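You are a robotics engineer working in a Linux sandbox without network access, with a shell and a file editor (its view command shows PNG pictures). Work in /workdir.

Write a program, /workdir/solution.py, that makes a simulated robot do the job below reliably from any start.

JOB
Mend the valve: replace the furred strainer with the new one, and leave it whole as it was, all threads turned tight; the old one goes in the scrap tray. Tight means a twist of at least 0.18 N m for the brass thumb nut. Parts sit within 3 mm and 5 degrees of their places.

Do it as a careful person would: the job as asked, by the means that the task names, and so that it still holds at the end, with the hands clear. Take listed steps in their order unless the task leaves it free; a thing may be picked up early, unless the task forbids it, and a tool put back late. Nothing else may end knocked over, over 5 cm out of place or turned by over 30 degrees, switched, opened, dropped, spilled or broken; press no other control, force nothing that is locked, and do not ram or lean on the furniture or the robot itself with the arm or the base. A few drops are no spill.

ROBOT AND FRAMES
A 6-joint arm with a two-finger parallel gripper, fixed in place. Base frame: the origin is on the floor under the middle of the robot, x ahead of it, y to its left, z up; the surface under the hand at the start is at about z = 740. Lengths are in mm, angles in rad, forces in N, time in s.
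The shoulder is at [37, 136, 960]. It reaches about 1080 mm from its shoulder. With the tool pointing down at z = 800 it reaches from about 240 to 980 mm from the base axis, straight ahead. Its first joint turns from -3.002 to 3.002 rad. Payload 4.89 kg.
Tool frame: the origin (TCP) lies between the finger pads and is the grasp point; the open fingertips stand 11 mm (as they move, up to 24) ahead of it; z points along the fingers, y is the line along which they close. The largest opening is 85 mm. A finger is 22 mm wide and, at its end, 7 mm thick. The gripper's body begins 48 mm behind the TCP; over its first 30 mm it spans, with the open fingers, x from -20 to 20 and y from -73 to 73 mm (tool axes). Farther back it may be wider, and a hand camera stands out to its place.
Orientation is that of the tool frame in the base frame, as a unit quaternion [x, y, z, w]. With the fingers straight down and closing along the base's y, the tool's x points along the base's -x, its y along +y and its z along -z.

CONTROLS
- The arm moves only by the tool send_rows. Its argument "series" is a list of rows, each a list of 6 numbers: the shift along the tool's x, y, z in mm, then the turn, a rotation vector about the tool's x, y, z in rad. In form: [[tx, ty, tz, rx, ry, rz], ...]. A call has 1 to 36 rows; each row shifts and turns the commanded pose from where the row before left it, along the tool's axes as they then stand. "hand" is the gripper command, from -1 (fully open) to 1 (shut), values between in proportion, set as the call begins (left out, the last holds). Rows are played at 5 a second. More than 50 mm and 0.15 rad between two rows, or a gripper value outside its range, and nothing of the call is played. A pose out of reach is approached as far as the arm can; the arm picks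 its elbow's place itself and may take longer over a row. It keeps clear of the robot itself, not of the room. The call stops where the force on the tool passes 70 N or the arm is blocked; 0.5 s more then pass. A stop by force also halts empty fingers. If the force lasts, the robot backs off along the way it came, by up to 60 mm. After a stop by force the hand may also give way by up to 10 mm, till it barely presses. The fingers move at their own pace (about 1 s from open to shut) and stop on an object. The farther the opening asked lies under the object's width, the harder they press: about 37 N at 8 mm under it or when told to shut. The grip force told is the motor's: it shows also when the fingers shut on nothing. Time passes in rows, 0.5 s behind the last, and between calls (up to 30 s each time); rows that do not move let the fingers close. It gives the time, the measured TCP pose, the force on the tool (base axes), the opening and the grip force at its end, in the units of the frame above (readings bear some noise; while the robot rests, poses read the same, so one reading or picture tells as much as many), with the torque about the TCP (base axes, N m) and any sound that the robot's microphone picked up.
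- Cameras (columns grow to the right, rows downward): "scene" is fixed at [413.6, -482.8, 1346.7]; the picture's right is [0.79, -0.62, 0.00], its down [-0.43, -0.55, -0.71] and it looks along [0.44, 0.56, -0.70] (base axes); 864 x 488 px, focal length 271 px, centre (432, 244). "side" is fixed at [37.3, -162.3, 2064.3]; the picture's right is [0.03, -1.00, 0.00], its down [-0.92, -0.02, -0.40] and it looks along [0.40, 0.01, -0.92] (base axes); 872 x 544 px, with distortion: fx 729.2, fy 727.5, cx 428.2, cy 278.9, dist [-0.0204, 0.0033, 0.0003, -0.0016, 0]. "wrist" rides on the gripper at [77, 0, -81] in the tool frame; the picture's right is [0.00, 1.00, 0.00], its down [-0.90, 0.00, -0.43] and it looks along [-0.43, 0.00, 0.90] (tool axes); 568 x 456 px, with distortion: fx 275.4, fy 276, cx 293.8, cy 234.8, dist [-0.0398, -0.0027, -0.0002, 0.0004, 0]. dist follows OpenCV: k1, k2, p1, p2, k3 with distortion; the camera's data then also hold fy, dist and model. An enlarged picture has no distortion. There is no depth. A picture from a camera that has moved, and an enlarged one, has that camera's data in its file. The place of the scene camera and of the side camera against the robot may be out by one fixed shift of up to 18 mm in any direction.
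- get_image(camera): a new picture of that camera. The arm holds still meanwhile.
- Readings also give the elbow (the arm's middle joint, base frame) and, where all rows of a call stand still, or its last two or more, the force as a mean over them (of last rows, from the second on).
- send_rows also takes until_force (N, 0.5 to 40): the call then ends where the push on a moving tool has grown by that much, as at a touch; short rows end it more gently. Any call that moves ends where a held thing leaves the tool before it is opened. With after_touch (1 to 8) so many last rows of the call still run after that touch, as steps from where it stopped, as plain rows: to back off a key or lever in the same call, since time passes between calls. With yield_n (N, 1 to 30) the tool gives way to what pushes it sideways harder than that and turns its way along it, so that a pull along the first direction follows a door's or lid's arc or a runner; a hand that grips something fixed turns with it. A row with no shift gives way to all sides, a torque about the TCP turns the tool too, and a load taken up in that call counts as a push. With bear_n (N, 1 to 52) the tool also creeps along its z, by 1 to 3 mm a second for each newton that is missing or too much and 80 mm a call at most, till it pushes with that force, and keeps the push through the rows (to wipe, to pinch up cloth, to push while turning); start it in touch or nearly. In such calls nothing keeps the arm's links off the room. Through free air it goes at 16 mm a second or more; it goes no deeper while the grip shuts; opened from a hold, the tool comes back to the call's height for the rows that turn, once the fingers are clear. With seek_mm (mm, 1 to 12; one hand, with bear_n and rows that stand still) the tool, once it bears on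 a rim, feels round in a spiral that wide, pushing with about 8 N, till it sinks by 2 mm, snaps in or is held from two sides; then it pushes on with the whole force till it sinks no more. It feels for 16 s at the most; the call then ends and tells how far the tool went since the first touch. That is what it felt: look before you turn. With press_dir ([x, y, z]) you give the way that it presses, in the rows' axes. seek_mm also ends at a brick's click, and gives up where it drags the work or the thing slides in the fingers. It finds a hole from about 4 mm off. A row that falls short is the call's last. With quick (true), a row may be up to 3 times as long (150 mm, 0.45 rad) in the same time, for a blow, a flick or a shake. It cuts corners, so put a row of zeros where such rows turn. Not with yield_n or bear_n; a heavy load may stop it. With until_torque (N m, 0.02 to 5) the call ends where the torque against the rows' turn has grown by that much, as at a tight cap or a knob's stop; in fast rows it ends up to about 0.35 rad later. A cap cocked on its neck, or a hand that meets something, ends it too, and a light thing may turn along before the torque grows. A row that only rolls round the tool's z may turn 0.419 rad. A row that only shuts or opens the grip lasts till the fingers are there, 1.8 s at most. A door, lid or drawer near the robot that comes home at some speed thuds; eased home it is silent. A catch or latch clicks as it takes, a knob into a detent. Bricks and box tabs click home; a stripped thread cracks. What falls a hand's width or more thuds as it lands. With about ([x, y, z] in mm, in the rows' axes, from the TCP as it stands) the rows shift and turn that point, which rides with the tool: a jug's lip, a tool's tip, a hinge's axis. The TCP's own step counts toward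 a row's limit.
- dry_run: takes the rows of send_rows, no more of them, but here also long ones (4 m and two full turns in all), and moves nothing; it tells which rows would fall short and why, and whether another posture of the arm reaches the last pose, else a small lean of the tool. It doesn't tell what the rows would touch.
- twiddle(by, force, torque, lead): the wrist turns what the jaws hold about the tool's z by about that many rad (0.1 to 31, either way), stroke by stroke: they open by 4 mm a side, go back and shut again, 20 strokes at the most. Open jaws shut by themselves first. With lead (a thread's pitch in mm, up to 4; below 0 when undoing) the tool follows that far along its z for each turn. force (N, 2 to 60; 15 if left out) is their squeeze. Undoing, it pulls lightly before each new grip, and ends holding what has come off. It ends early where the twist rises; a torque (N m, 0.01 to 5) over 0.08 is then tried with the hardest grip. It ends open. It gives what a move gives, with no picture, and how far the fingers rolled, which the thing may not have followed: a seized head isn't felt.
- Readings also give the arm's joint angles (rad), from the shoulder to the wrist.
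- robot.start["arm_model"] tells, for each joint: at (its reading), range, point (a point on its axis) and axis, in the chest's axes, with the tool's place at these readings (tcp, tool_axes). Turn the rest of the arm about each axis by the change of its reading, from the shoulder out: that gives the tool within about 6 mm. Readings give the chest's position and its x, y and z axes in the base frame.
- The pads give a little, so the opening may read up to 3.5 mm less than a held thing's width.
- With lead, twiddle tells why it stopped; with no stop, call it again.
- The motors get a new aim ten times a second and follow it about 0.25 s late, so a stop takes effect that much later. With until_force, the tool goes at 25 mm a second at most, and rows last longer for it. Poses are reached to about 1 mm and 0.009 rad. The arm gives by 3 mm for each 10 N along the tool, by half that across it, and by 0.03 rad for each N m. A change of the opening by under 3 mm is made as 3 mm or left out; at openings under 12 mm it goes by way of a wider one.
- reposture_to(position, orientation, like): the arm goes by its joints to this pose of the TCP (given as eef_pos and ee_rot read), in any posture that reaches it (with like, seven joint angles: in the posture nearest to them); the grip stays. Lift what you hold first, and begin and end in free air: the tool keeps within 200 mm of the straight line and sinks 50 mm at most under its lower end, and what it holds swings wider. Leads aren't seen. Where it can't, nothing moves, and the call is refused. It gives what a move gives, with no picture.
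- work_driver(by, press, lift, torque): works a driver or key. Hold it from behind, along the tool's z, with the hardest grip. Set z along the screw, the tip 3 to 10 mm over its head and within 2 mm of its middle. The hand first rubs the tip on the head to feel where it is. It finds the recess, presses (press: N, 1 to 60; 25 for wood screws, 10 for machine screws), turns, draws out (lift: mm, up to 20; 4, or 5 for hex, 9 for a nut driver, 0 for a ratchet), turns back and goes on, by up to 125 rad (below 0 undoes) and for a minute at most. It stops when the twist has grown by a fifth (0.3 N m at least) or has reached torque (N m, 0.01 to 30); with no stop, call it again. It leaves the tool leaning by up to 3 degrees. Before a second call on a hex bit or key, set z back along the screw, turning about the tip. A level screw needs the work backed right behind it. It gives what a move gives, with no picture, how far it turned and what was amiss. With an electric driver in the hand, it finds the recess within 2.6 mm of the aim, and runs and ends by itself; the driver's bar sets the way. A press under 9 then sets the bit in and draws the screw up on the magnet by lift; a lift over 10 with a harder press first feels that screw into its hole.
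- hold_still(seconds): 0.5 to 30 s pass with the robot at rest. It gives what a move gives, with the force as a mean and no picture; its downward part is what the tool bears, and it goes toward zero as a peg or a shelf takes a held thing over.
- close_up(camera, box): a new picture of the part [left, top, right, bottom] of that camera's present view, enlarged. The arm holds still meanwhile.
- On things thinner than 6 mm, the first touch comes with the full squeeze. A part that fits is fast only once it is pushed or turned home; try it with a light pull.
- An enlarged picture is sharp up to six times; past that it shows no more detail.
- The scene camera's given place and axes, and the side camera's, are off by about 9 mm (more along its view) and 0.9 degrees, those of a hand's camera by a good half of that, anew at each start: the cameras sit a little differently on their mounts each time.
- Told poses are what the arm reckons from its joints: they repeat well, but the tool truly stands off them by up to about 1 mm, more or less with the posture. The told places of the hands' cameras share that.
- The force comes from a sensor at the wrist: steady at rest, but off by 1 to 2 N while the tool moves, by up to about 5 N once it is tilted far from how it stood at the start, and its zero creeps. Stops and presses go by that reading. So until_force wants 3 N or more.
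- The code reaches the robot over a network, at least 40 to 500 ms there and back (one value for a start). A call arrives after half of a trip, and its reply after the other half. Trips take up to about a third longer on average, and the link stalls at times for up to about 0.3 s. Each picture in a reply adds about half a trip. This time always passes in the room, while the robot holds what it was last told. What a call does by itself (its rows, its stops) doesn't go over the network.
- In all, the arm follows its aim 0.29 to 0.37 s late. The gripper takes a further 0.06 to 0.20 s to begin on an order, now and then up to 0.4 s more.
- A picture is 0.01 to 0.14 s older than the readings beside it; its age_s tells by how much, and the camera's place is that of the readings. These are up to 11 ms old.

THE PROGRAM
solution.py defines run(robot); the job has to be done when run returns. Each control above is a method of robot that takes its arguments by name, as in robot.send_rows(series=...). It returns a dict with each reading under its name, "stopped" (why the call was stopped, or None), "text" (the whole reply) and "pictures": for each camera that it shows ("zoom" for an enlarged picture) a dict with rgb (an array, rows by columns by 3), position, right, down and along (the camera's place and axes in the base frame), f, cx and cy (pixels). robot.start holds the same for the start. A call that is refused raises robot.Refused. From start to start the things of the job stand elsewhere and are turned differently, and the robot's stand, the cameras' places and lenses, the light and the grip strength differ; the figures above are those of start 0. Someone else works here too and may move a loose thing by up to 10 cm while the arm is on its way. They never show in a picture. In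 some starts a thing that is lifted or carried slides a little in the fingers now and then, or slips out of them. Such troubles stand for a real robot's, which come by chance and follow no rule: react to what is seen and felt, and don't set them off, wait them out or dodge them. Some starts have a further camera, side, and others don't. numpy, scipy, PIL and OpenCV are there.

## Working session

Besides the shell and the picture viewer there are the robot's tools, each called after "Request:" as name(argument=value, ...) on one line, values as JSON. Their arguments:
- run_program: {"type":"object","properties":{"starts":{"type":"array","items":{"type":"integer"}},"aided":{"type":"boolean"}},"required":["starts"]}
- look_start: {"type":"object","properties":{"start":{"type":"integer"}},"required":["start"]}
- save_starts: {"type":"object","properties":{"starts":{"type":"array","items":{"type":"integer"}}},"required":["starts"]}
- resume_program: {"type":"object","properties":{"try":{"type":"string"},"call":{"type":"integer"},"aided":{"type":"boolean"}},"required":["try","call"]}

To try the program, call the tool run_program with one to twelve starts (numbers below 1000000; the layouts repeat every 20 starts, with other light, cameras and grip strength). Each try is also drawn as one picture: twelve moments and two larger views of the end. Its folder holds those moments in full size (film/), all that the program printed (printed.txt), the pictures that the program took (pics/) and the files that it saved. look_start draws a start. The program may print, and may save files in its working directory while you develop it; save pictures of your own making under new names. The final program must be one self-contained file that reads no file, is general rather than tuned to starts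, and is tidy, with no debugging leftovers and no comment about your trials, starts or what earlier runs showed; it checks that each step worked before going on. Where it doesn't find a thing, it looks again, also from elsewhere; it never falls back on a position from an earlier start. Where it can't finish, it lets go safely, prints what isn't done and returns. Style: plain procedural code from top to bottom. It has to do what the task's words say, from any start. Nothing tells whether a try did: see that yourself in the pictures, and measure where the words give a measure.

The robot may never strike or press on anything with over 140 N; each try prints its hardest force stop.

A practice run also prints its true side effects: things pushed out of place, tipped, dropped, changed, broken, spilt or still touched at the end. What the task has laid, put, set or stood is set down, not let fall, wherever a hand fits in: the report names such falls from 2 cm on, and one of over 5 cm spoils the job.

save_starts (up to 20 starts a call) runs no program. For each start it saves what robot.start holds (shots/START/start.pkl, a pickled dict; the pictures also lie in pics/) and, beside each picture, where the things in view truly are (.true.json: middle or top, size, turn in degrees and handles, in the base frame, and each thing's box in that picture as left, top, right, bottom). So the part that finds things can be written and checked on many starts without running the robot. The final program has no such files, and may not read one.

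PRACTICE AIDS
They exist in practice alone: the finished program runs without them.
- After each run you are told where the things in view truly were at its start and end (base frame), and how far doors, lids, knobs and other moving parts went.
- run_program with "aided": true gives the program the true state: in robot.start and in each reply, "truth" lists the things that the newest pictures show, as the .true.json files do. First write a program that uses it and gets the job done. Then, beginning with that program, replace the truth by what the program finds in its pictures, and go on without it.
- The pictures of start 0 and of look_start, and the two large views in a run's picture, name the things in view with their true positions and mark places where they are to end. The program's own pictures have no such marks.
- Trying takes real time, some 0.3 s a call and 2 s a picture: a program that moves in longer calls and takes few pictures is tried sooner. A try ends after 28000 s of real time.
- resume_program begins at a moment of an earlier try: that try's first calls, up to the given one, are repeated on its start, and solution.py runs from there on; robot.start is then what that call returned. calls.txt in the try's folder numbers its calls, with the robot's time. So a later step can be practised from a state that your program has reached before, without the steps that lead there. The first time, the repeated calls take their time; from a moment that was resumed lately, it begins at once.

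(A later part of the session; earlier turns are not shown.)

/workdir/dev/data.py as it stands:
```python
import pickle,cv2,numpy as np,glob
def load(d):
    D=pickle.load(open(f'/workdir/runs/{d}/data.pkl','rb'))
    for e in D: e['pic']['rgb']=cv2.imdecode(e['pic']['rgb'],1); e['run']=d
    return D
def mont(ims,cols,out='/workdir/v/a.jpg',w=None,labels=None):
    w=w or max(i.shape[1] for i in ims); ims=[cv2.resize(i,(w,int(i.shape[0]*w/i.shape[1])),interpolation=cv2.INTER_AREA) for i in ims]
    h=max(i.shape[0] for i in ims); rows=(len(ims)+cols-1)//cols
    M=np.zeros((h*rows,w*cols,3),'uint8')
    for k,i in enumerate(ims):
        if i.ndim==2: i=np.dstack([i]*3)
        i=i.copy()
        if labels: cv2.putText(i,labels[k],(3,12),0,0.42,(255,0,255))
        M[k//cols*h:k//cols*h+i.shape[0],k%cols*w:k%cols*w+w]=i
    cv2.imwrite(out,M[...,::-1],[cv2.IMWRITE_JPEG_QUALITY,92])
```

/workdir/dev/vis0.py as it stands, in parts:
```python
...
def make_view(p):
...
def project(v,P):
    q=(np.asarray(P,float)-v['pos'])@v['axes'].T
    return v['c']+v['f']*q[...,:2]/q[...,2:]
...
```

```bash
cd /workdir; cat dev/aided.py; cat dev/pr.py dev/mont.py; cat shots/0/pics/*wrist*.true.json | head -c 5000; nproc; free -g
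```

```text
import numpy as np, cv2
from scipy.spatial.transform import Rotation as Rot
from PIL import Image
S={}
def note(r):
    S['r']=r; return r
def pose():
    r=S['r']; return np.array(r['eef_pos'],float), Rot.from_quat(r['ee_rot']).as_matrix()
def down(yaw,tilt=0.0):
    # yaw: heading of the tool's -x
    return Rot.from_euler('z',yaw).as_matrix()@np.diag([-1.,1,-1])@Rot.from_euler('y',tilt).as_matrix()
def rows_to(p0,R0,p1,R1,step=40,rstep=0.14):
    rv=Rot.from_matrix(R0.T@R1).as_rotvec()
    n=max(1,int(np.ceil(max(np.linalg.norm(p1-p0)/step,np.linalg.norm(rv)/rstep))))
    rows=[];R=R0
    for i in range(n):
        rows.append([float(v) for v in list(R.T@(p1-p0)/n)+list(rv/n)])
        R=R@Rot.from_rotvec(rv/n).as_matrix()
    return rows
def go(robot,p,R=None,step=40,**kw):
    p0,R0=pose()
    if R is None: R=R0
    rows=rows_to(p0,R0,np.array(p,float),R,step)
    while rows:
        r=note(robot.send_rows(series=rows[:36],**kw)); rows=rows[36:]
        if r['stopped']: break
    return r
def show(tag,r):
    print(tag,'t',r['clock'],r['eef_pos'],r['ee_rot'],'F',r['ft_force'],'T',r['wrist_torque'],'op',r['opening'],r['finger_force'],r['stopped'])
def save(name,pic):
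    Image.fromarray(pic['rgb']).save(name+'.png')
def truth(r,name):
    t=r.get('truth'); t=t['things'] if isinstance(t,dict) else t
    for o in t:
        if o['name']==name: return o
def hand(w): return float(np.clip(1-2*w/85,-1,1))
Z=[[0]*6]
def brief(r): print([l for l in r['text'].split('\n') if not l.startswith(('chest','elbow','ee_rot','eef_pos','clock','ft_f','wrist_t','opening','finger_f'))])
def tip(w): return 11+np.sqrt(57**2-(w/2-5.2)**2)-43.3
def alltruth(q):
    for o in q['truth']:
        if o['name'] not in('leaflet','scrap tray'): print('     ',o)
def fine(robot,p,R,n=3,**kw):
    for i in range(n):
        r=go(robot,p,R,**kw); p1,R1=pose()
        e=p1-p; a=Rot.from_matrix(R.T@R1).as_rotvec()
        print('   err',np.round(e,2),np.round(a,4))
        if np.abs(e).max()<0.25 and np.abs(a).max()<0.004: break
    return r
import pickle
T={}; DATA=[]
class Wrap:
    def __init__(s,r): s.r=r; s.n=0; s.start=r.start
    def __getattr__(s,k):
        f=getattr(s.r,k)
        def g(**kw):
            r=f(**kw); s.n+=1
            for o in r.get('truth',[]):
                if 'centre' not in o: continue
                n=o['name']; c=np.array(o['centre'])
                if n==S.get('held') and 'eef_pos' in r:
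                    R=Rot.from_quat(r['ee_rot']).as_matrix(); rel=R.T@(c-r['eef_pos'])
                    if S.get('rel') is None: S['rel']=(rel,o['tilt'])
                    elif np.linalg.norm(rel-S['rel'][0])>1.6 or abs(o['tilt']-S['rel'][1])>2:
                        print('SLIP',s.n,r['clock'],n,np.round(S['rel'][0],1),'->',np.round(rel,1),'tilt',o['tilt'],'at',o['centre'],'tcp',r['eef_pos'],r['opening'],r['finger_force'],r['stopped']); S['rel']=(rel,o['tilt'])
                elif n in T and n!=S.get('held') and n!=S.get('work') and np.linalg.norm(c-T[n]['centre'])>4:
                    print('MOVED',s.n,k,r.get('clock'),n,T[n]['centre'],T[n]['yaw'],'->',o['centre'],o['yaw'],o['tilt'],'tcp',r.get('eef_pos'))
                T[n]=o
            if 'sound' in r['text'] or 'heard' in r['text']: brief(r)
            return r
        return g
def look(robot,tag,box=None):
    q=robot.close_up(camera='wrist',box=box) if box else robot.get_image(camera='wrist')
    p=dict(list(q['pictures'].values())[0]); p['rgb']=cv2.imencode('.png',p['rgb'])[1]
    DATA.append(dict(tag=tag,pic=p,pose=pose(),opening=S['r']['opening'],truth={k:dict(v) for k,v in T.items()}))
NEAR=[174,110,414,302]; HAND=[194,220,394,380]
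def grip(robot,n,w):
    r=note(robot.send_rows(series=Z,hand=hand(w-10))); look(robot,'grip '+n,HAND); S['held']=n; S['rel']=None
    r=note(robot.send_rows(series=Z)); return abs(r['opening']-w)<3
def lost(w):
    if S['r']['opening']<w-3:
        print('LOST',S['held']); return True
def release(robot,w):
    S['work']=S['held']; S['held']=None
    note(robot.send_rows(series=Z*3,hand=hand(w+14)))
def job(robot):
    note(robot.start)
    for o in robot.start['truth']:
        if 'centre' in o: T[o['name']]=o
        if o['name']=='scrap tray': tray=np.array(o.get('top',o.get('centre')))[:2]
    v=np.array(T['brass thumb nut']['centre'][:2]); a=np.radians(T['brass thumb nut']['yaw']+90); R=down(a)
    f=np.array([np.cos(a),np.sin(a)]); l=np.array([-f[1],f[0]])
    for d in (-110,110):
        go(robot,[*(v-f*60+l*d),1120],R); look(robot,'survey')
    for yaw,z,off in ((0,1000,40),(1.6,950,0),(-1.6,950,0),(0,930,0)):
        go(robot,[*(v+l*off),z],down(a+yaw)); look(robot,'cal',[144,100,444,340])
    go(robot,[*v,930],R,hand=hand(45)); go(robot,[*v,906.5],R); S['work']='brass thumb nut'
    for i in range(6):
        r=note(robot.twiddle(by=-15,lead=-1,force=20,torque=0.6))
        if r['stopped']: print(r['stopped'])
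        if r['finger_force']>5: break
        p,R1=pose(); go(robot,[*v,906.5+2.4*(i+1)+4],R); go(robot,[*v,906.5+2.4*(i+1)],R)
    spots=[v-f*i+l*j for i in (120,210) for j in (0,90,-90,180,-180)]
    spots=[s for s in spots if np.linalg.norm(s-T['new strainer']['centre'][:2])>80 and np.linalg.norm(s-tray)>140]
    parts=[('brass thumb nut',27,881,1.5),('spray face',52,871,1),('blue bumper ring',59,844,10),('flow disc',36,862,1),('furred strainer',40,844,4)]
    for k,(n,w,seat,up) in enumerate(parts):
        if k:
            go(robot,[*v,930],R,hand=hand(w+20)); look(robot,'stack '+n,NEAR); go(robot,[*v,seat+up+tip(w)],R)
        grip(robot,n,w)
        go(robot,[*v,900+up+tip(w)],step=8); look(robot,'lifted '+n,HAND)
        if lost(w): return
        if k==4:
            look(robot,'tray'); s=np.array(T['scrap tray']['centre'][:2]) if 'scrap tray' in T else tray
        else: s=spots[k]
        go(robot,[*s,900+up+tip(w)],R); look(robot,'carried '+n)
        if k==4 and 'scrap tray' in T: s=np.array(T['scrap tray']['centre'][:2])
        if lost(w): return
        go(robot,[*s,740+up+tip(w)+14],R); look(robot,'low '+n,HAND)
        if lost(w): return
        r=note(robot.send_rows(series=[[0,0,2,0,0,0]]*12,until_force=4)); release(robot,w)
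        go(robot,[*s,800],R); look(robot,'parked '+n,NEAR); go(robot,[*s,935],R)
    go(robot,[*v,930],R); look(robot,'stack none',NEAR)
    for n,w,seat,up in [('new strainer',40,844,4)]+parts[3::-1]:
        S['work']=None
        for i in range(3):
            s=np.array(T[n]['centre'][:2]); p,_=pose(); go(robot,[p[0],p[1],935],R)
            go(robot,[*s,935],R,hand=hand(w+16)); look(robot,'over '+n)
            if np.linalg.norm(s-T[n]['centre'][:2])>3: continue
            Rg=down(a+(2.0 if n=='new strainer' and (s-v)@f>60 and abs((s-v)@l)<45 else 0))
            go(robot,[*s,935],Rg)
            go(robot,[*s,810],Rg); look(robot,'near '+n,NEAR)
            if np.linalg.norm(s-T[n]['centre'][:2])>3: continue
            go(robot,[*s,740+up+tip(w)],Rg)
            if grip(robot,n,w): break
            print('MISSED',n); release(robot,w)
        go(robot,[*s,902+up+tip(w)],Rg,step=20); look(robot,'lifted '+n,HAND)
        if lost(w): return
        go(robot,[*v,902+up+tip(w)],R); look(robot,'hover '+n,HAND)
        if lost(w): return
        rel=np.array(T[n]['centre'])-pose()[0]; rel[2]=0
        go(robot,np.array([*v,897+up+tip(w)])-rel,R)
        r=note(robot.send_rows(series=[[0,0,2,0,0,0]]*32,until_force=10)); look(robot,'seated '+n,HAND)
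        if lost(w): return
        if w!=27 and T[n]['foot_top_z'][0]>seat+2:
            print('seek',n,T[n]); r=note(robot.send_rows(series=Z*10,bear_n=12,seek_mm=4)); look(robot,'seated '+n,HAND)
        if w==27: break
        release(robot,w); go(robot,[*v,930],R); look(robot,'stack '+n,NEAR)
    S['held']=None; S['work']=n
    for i in range(4):
        r=note(robot.twiddle(by=15,lead=1,force=20,torque=0.3))
        if r['stopped']: print(r['stopped']); break
        p,R1=pose(); go(robot,[*v,p[2]+4],R); go(robot,[*v,912.5-2.4*(i+1)],R)
    go(robot,[*v,930]); go(robot,[*v,930],R); look(robot,'stack brass thumb nut',NEAR); print('DONE')
def run(robot):
    robot=Wrap(robot)
    try:
        job(robot)
        if S.get('held'):
            n=S['held']; note(robot.hold_still(seconds=3)); p,R=pose(); go(robot,[p[0],p[1],1050]); look(robot,'lost '+n); robot.get_image(camera='scene'); robot.get_image(camera='side'); print(T[n])
    finally: pickle.dump(DATA,open('data.pkl','wb'))
import sys,glob
d=sorted(glob.glob('/workdir/runs/*'))[-1] if len(sys.argv)<2 else sys.argv[1]
last={}
for l in open(d+'/printed.txt'):
    if l.startswith('      {'):
        o=eval(l); k=o['name']
        if last.get(k)==l: continue
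        last[k]=l; print('     ',k,o['centre'],o['yaw'],o['tilt'],o['foot_top_z'])
    else: print(l.rstrip()[:200])
import sys
from PIL import Image, ImageDraw
out=sys.argv[1]; cols=int(sys.argv[2]); sc=float(sys.argv[3]); fs=sys.argv[4:]
ims=[Image.open(f).convert('RGB') for f in fs]
w=int(max(i.size[0] for i in ims)*sc);h=int(max(i.size[1] for i in ims)*sc)
rows=(len(ims)+cols-1)//cols
M=Image.new('RGB',(w*cols,h*rows))
for k,im in enumerate(ims):
    t=im.resize((int(im.size[0]*sc),int(im.size[1]*sc)),Image.LANCZOS)
    ImageDraw.Draw(t).text((3,3),'/'.join(fs[k].replace('/pics','').split('/')[-2:]),fill=(255,0,255))
    M.paste(t,((k%cols)*w,(k//cols)*h))
M.save(out,quality=92)
{"time_s": 0.0, "things": [{"name": "new strainer", "centre": [416.0, 70.0, 749.0], "size": [40.0, 40.0, 18.0], "yaw": 71.0, "tilt": 0, "foot_top_z": [740.0, 758.0], "box": [192, 98, 220, 124]}, {"name": "blue bumper ring", "centre": [509.0, -90.0, 858.0], "size": [59.0, 59.0, 27.0], "yaw": -90.0, "tilt": 0, "foot_top_z": [844.0, 871.0], "box": [59, 162, 110, 208]}, {"name": "spray face", "centre": [509.0, -90.0, 876.0], "size": [52.0, 52.0, 10.0], "yaw": -90.0, "tilt": 0, "foot_top_z": [871.0, 881.0], "box": [54, 169, 96, 208]}, {"name": "brass thumb nut", "centre": [509.0, -90.0, 889.0], "size": [27.0, 27.0, 15.0], "yaw": -90.0, "tilt": 0, "foot_top_z": [881.0, 896.0], "box": [54, 181, 80, 203]}, {"name": "scrap tray", "top": [488.0, -362.0, 744.0], "size": [114.0, 114.0], "yaw": -65.0}]}2
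               total        used        free      shared  buff/cache   available
Mem:               3           0           3           0           0           3
Swap:              0           0           0
```

View /workdir/start0/pics/000_scene.png

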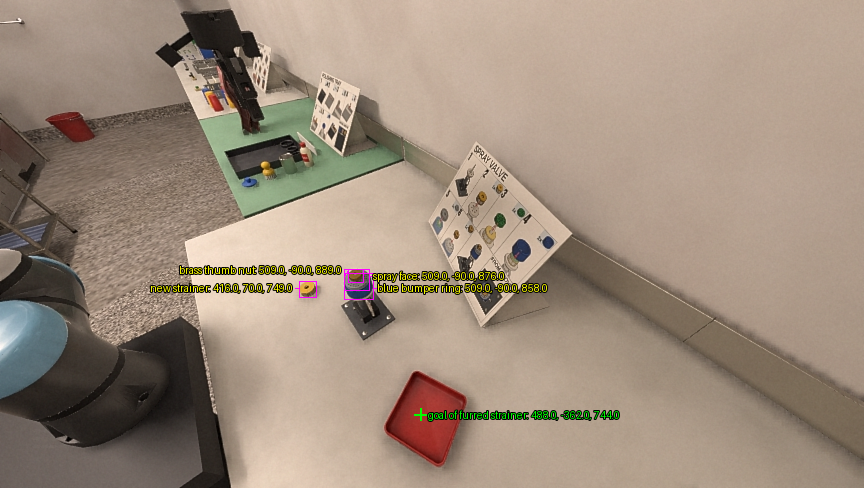

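```bash
cd /workdir; python3 dev/mont.py v/a.jpg 5 0.66 $(for i in $(seq 0 19); do ls shots/$i/pics/*wrist.png; done); python3 dev/mont.py v/b.jpg 4 0.55 $(for i in $(seq 0 19); do ls shots/$i/pics/*scene.png; done)
python3 - <<'E'
import json,glob,pickle,numpy as np
for s in range(20):
    T={}
    for f in glob.glob(f'shots/{s}/pics/*.true.json'):
        for o in json.load(open(f))['things']: T.setdefault(o['name'],{}).update(o)
    st=pickle.load(open(f'shots/{s}/start.pkl','rb'))
    g=lambda n:(T[n].get('centre') or T[n].get('top'),T[n]['yaw']) if n in T else None
    print(s,list(st['pictures']),st['eef_pos'],'nut',g('brass thumb nut'),'new',g('new strainer'),'tray',g('scrap tray'),'card',g('leaflet'))
E
```

```text
0 ['scene', 'wrist', 'side'] [485.4, 206.7, 1157.2] nut ([509.0, -90.0, 889.0], -90.0) new ([416.0, 70.0, 749.0], 71.0) tray ([488.0, -362.0, 744.0], -65.0) card None
1 ['scene', 'wrist', 'side'] [404.7, 267.1, 1113.0] nut ([559.0, 110.0, 889.0], -90.0) new ([456.0, 163.0, 749.0], -52.0) tray ([694.0, -103.0, 744.0], -125.0) card None
2 ['scene', 'wrist', 'side'] [448.6, -398.8, 1168.5] nut ([709.0, 60.0, 889.0], -90.0) new ([854.0, 79.0, 749.0], -37.0) tray ([617.0, -201.0, 744.0], -74.0) card None
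3 ['scene', 'wrist', 'side'] [260.9, -392.9, 1156.6] nut ([560.0, -659.0, 889.0], -180.0) new ([537.0, -734.0, 749.0], 3.0) tray ([258.0, -696.0, 744.0], 162.0) card None
4 ['scene', 'wrist', 'side'] [380.6, -247.0, 1113.9] nut ([659.0, -40.0, 889.0], -90.0) new ([688.0, 110.0, 749.0], -171.0) tray ([685.0, -222.0, 744.0], -111.0) card None
5 ['scene', 'wrist', 'side'] [379.4, -208.6, 1103.4] nut ([659.0, 10.0, 889.0], -90.0) new ([568.0, 179.0, 749.0], 135.0) tray ([667.0, -193.0, 744.0], -61.0) card None
6 ['scene', 'wrist', 'side'] [520.8, -206.0, 1149.4] nut ([509.0, 10.0, 889.0], -90.0) new ([627.0, -135.0, 749.0], 71.0) tray ([476.0, -264.0, 752.0], -103.0) card None
7 ['scene', 'wrist', 'side'] [530.2, 75.0, 1115.4] nut ([509.0, -40.0, 889.0], -90.0) new ([524.0, 68.0, 749.0], -110.0) tray ([505.0, -242.0, 744.0], -105.0) card ([832.0, 0.0, 873.0], -79.0)
8 ['scene', 'wrist', 'side'] [331.2, 294.9, 1120.2] nut ([659.0, 110.0, 889.0], -90.0) new ([692.0, 236.0, 749.0], 90.0) tray ([789.0, -116.0, 744.0], -90.0) card None
9 ['scene', 'wrist', 'side'] [454.5, -264.5, 1132.1] nut ([709.0, 60.0, 889.0], -90.0) new ([720.0, 183.0, 749.0], 12.0) tray ([741.0, -207.0, 744.0], -79.0) card None
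10 ['scene', 'wrist', 'side'] [473.2, -300.5, 1172.2] nut ([559.0, 10.0, 889.0], -90.0) new ([699.0, -24.0, 749.0], 47.0) tray ([639.0, -162.0, 744.0], -80.0) card None
11 ['scene', 'wrist', 'side'] [365.4, 346.0, 1110.6] nut ([609.0, 60.0, 889.0], -90.0) new ([555.0, 261.0, 749.0], 134.0) tray ([668.0, -115.0, 744.0], -97.0) card None
12 ['scene', 'wrist', 'side'] [398.5, 394.0, 1177.0] nut ([609.0, 60.0, 889.0], -90.0) new ([699.0, 250.0, 749.0], -18.0) tray ([499.0, -135.0, 744.0], -120.0) card None
13 ['scene', 'wrist', 'side'] [568.0, 89.5, 1130.0] nut ([559.0, -40.0, 889.0], -90.0) new ([510.0, -155.0, 749.0], -54.0) tray ([579.0, -269.0, 744.0], -95.0) card ([793.0, -31.0, 873.0], -88.0)
14 ['scene', 'wrist', 'side'] [509.5, 163.3, 1160.0] nut ([659.0, 10.0, 889.0], -90.0) new ([697.0, 123.0, 749.0], -34.0) tray ([733.0, -159.0, 744.0], -68.0) card None
15 ['scene', 'wrist', 'side'] [436.3, 300.6, 1134.3] nut ([509.0, 60.0, 889.0], -90.0) new ([394.0, 36.0, 749.0], 45.0) tray ([522.0, -124.0, 744.0], -92.0) card None
16 ['scene', 'wrist', 'side'] [512.6, -255.1, 1182.9] nut ([659.0, 10.0, 889.0], -90.0) new ([559.0, 55.0, 749.0], -116.0) tray ([625.0, -224.0, 744.0], -92.0) card None
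17 ['scene', 'wrist', 'side'] [415.9, -170.9, 1109.7] nut ([659.0, 10.0, 889.0], -90.0) new ([630.0, 137.0, 749.0], -46.0) tray ([542.0, -230.0, 752.0], -121.0) card None
18 ['scene', 'wrist', 'side'] [578.8, -148.3, 1104.5] nut ([609.0, 60.0, 889.0], -90.0) new ([507.0, 188.0, 749.0], 65.0) tray ([559.0, -128.0, 752.0], -80.0) card None
19 ['scene', 'wrist', 'side'] [403.0, 438.1, 1131.6] nut ([559.0, 60.0, 889.0], -90.0) new ([585.0, 194.0, 749.0], -164.0) tray ([461.0, -188.0, 744.0], -64.0) card None
```

View /workdir/v/a.jpg

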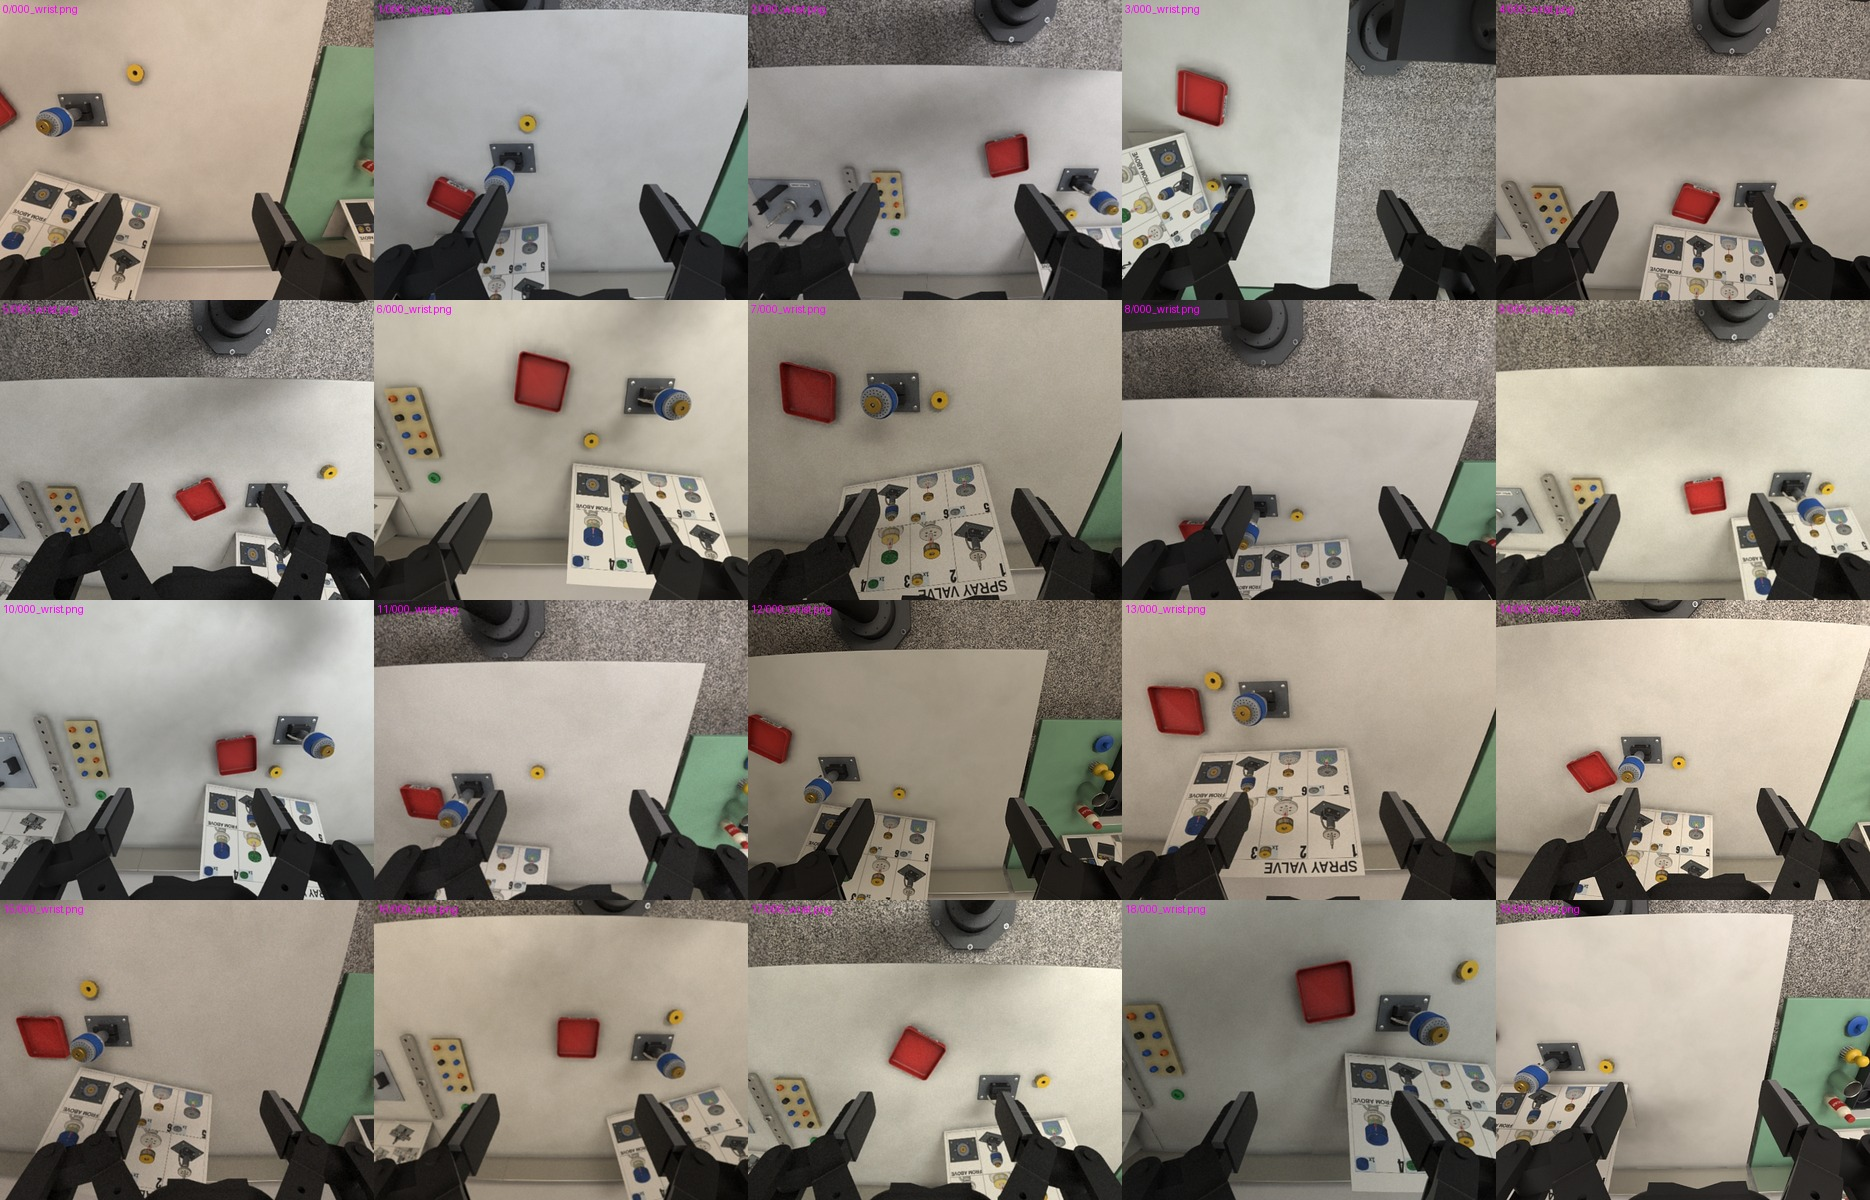

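View /workdir/v/b.jpg

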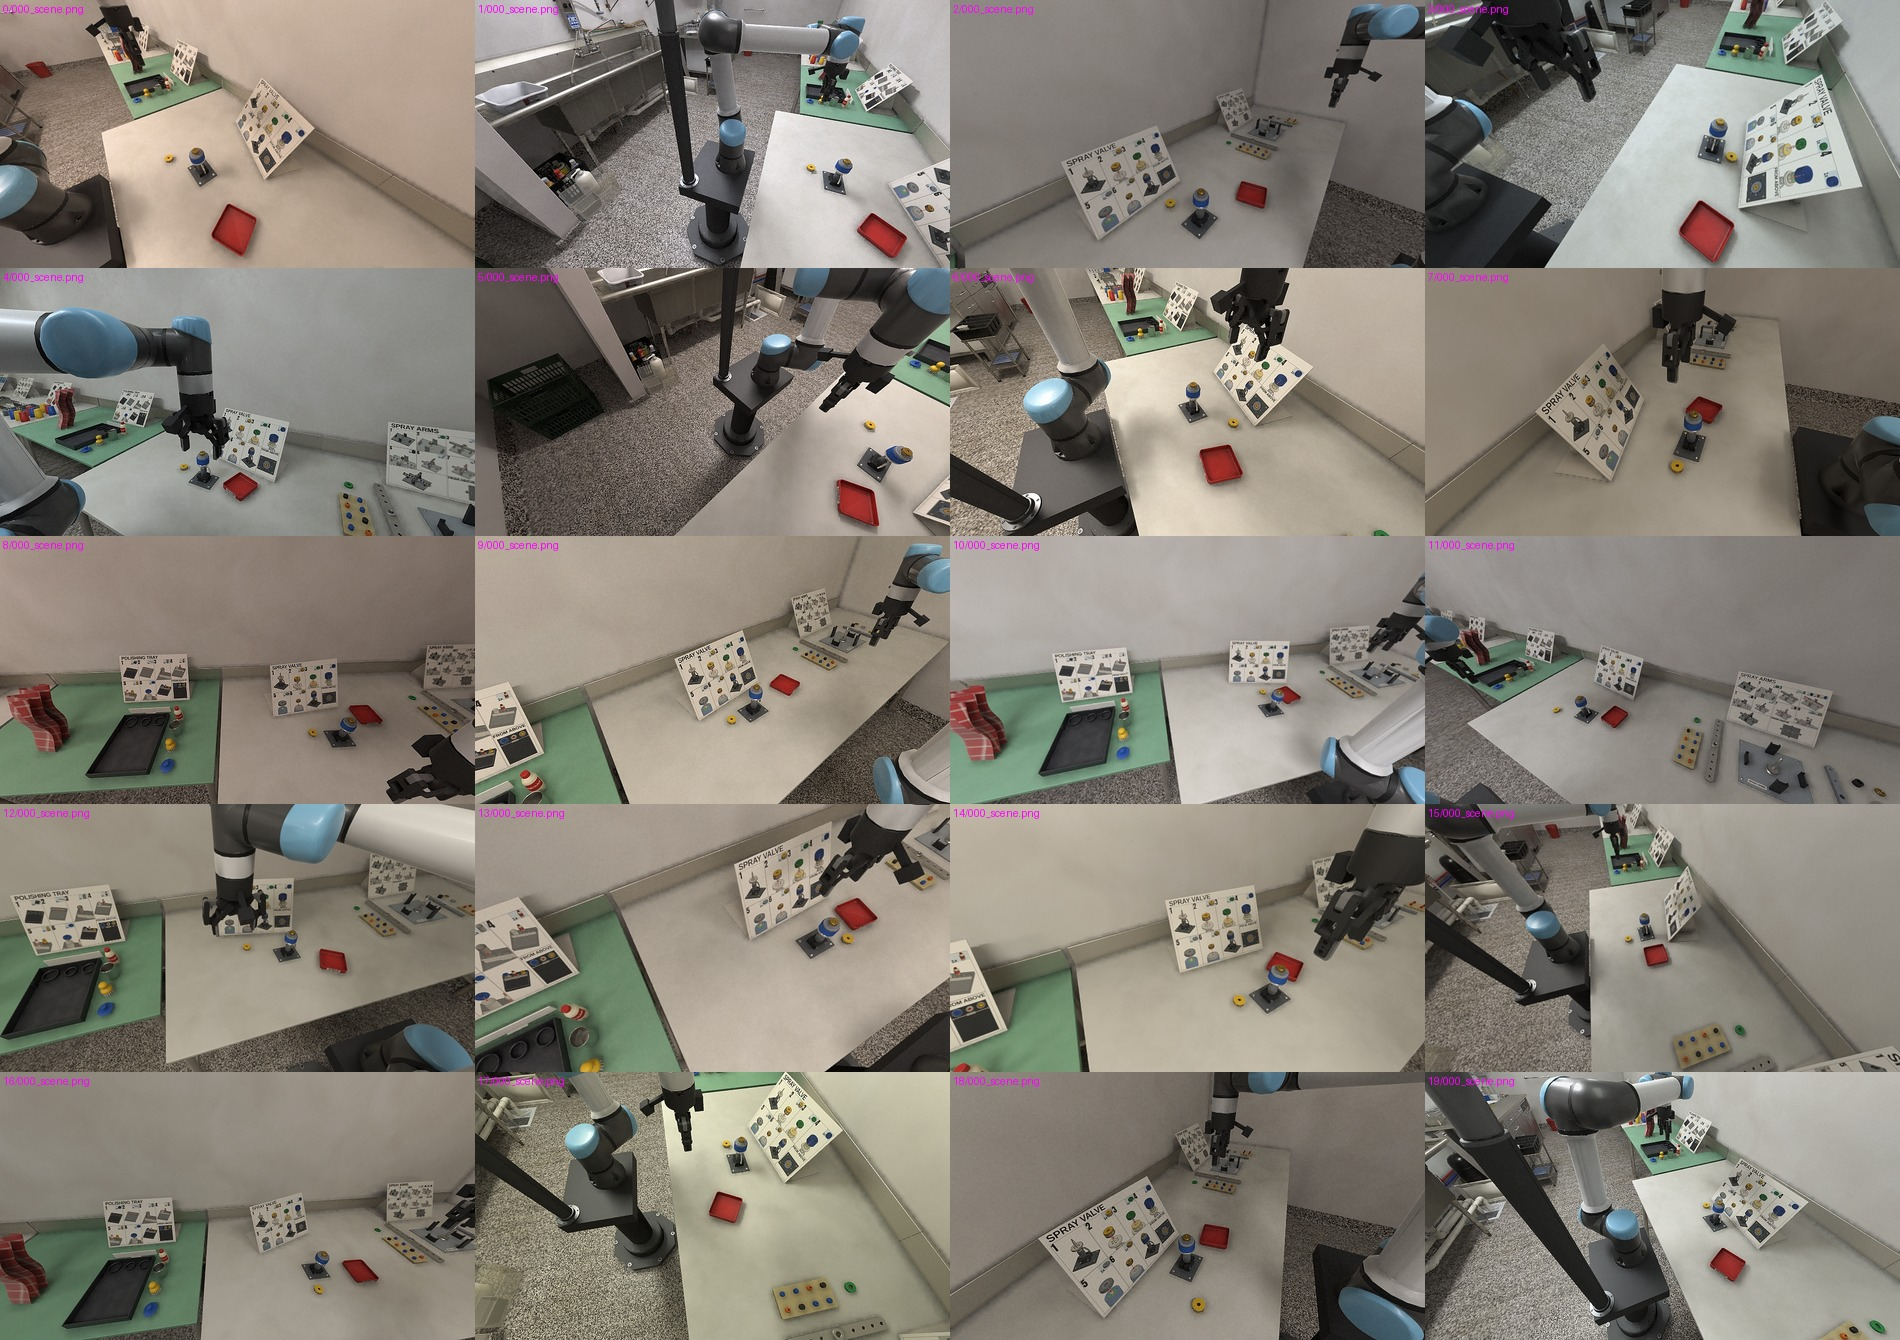

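```bash
cd /workdir/dev; cat > t3.py <<'E'
from data import *; from vis0 import *
ims=[];L=[]
for s in (0,1,2,4,5,7):
    D=load(f'009_start{s}')
    if s==0:
        for e in D[:14]: print(e['tag'],e['pic']['rgb'].shape,e['pic']['f'],e['pic']['cx'],e['pic']['cy'])
    for tag in ('near spray face','parked spray face','near brass thumb nut','parked furred strainer','near new strainer','stack new strainer'):
        e=[e for e in D if e['tag']==tag]
        if not e: ims.append(np.zeros((10,10,3),'uint8'));L.append('');continue
        e=e[0]; v=make_view(e['pic']); n=tag.split(' ',1)[1]; u=project(v,e['truth'][n]['centre']).astype(int); h=170
        im=np.pad(np.clip(v['img']*190,0,255).astype('uint8'),((h,h),(h,h),(0,0)))[u[1]:u[1]+2*h,u[0]:u[0]+2*h]
        ims.append(im);L.append(f'{s} {tag}')
mont(ims,6,labels=L,w=280)
E
python3 t3.py
```

```text
survey (456, 568, 3) 275.4 293.8 234.8
survey (456, 568, 3) 275.4 293.8 234.8
cal (453, 568, 3) 509.4 283.7 254.8
cal (453, 568, 3) 509.4 283.7 254.8
cal (453, 568, 3) 509.4 283.7 254.8
cal (453, 568, 3) 509.4 283.7 254.8
grip brass thumb nut (453, 568, 3) 768.5 283.5 41.3
lifted brass thumb nut (453, 568, 3) 768.5 283.5 41.3
carried brass thumb nut (456, 568, 3) 275.4 293.8 234.8
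low brass thumb nut (453, 568, 3) 768.5 283.5 41.3
parked brass thumb nut (453, 568, 3) 641.1 283.6 294.9
stack spray face (453, 568, 3) 641.1 283.6 294.9
grip spray face (453, 568, 3) 768.5 283.5 41.3
lifted spray face (453, 568, 3) 768.5 283.5 41.3
```

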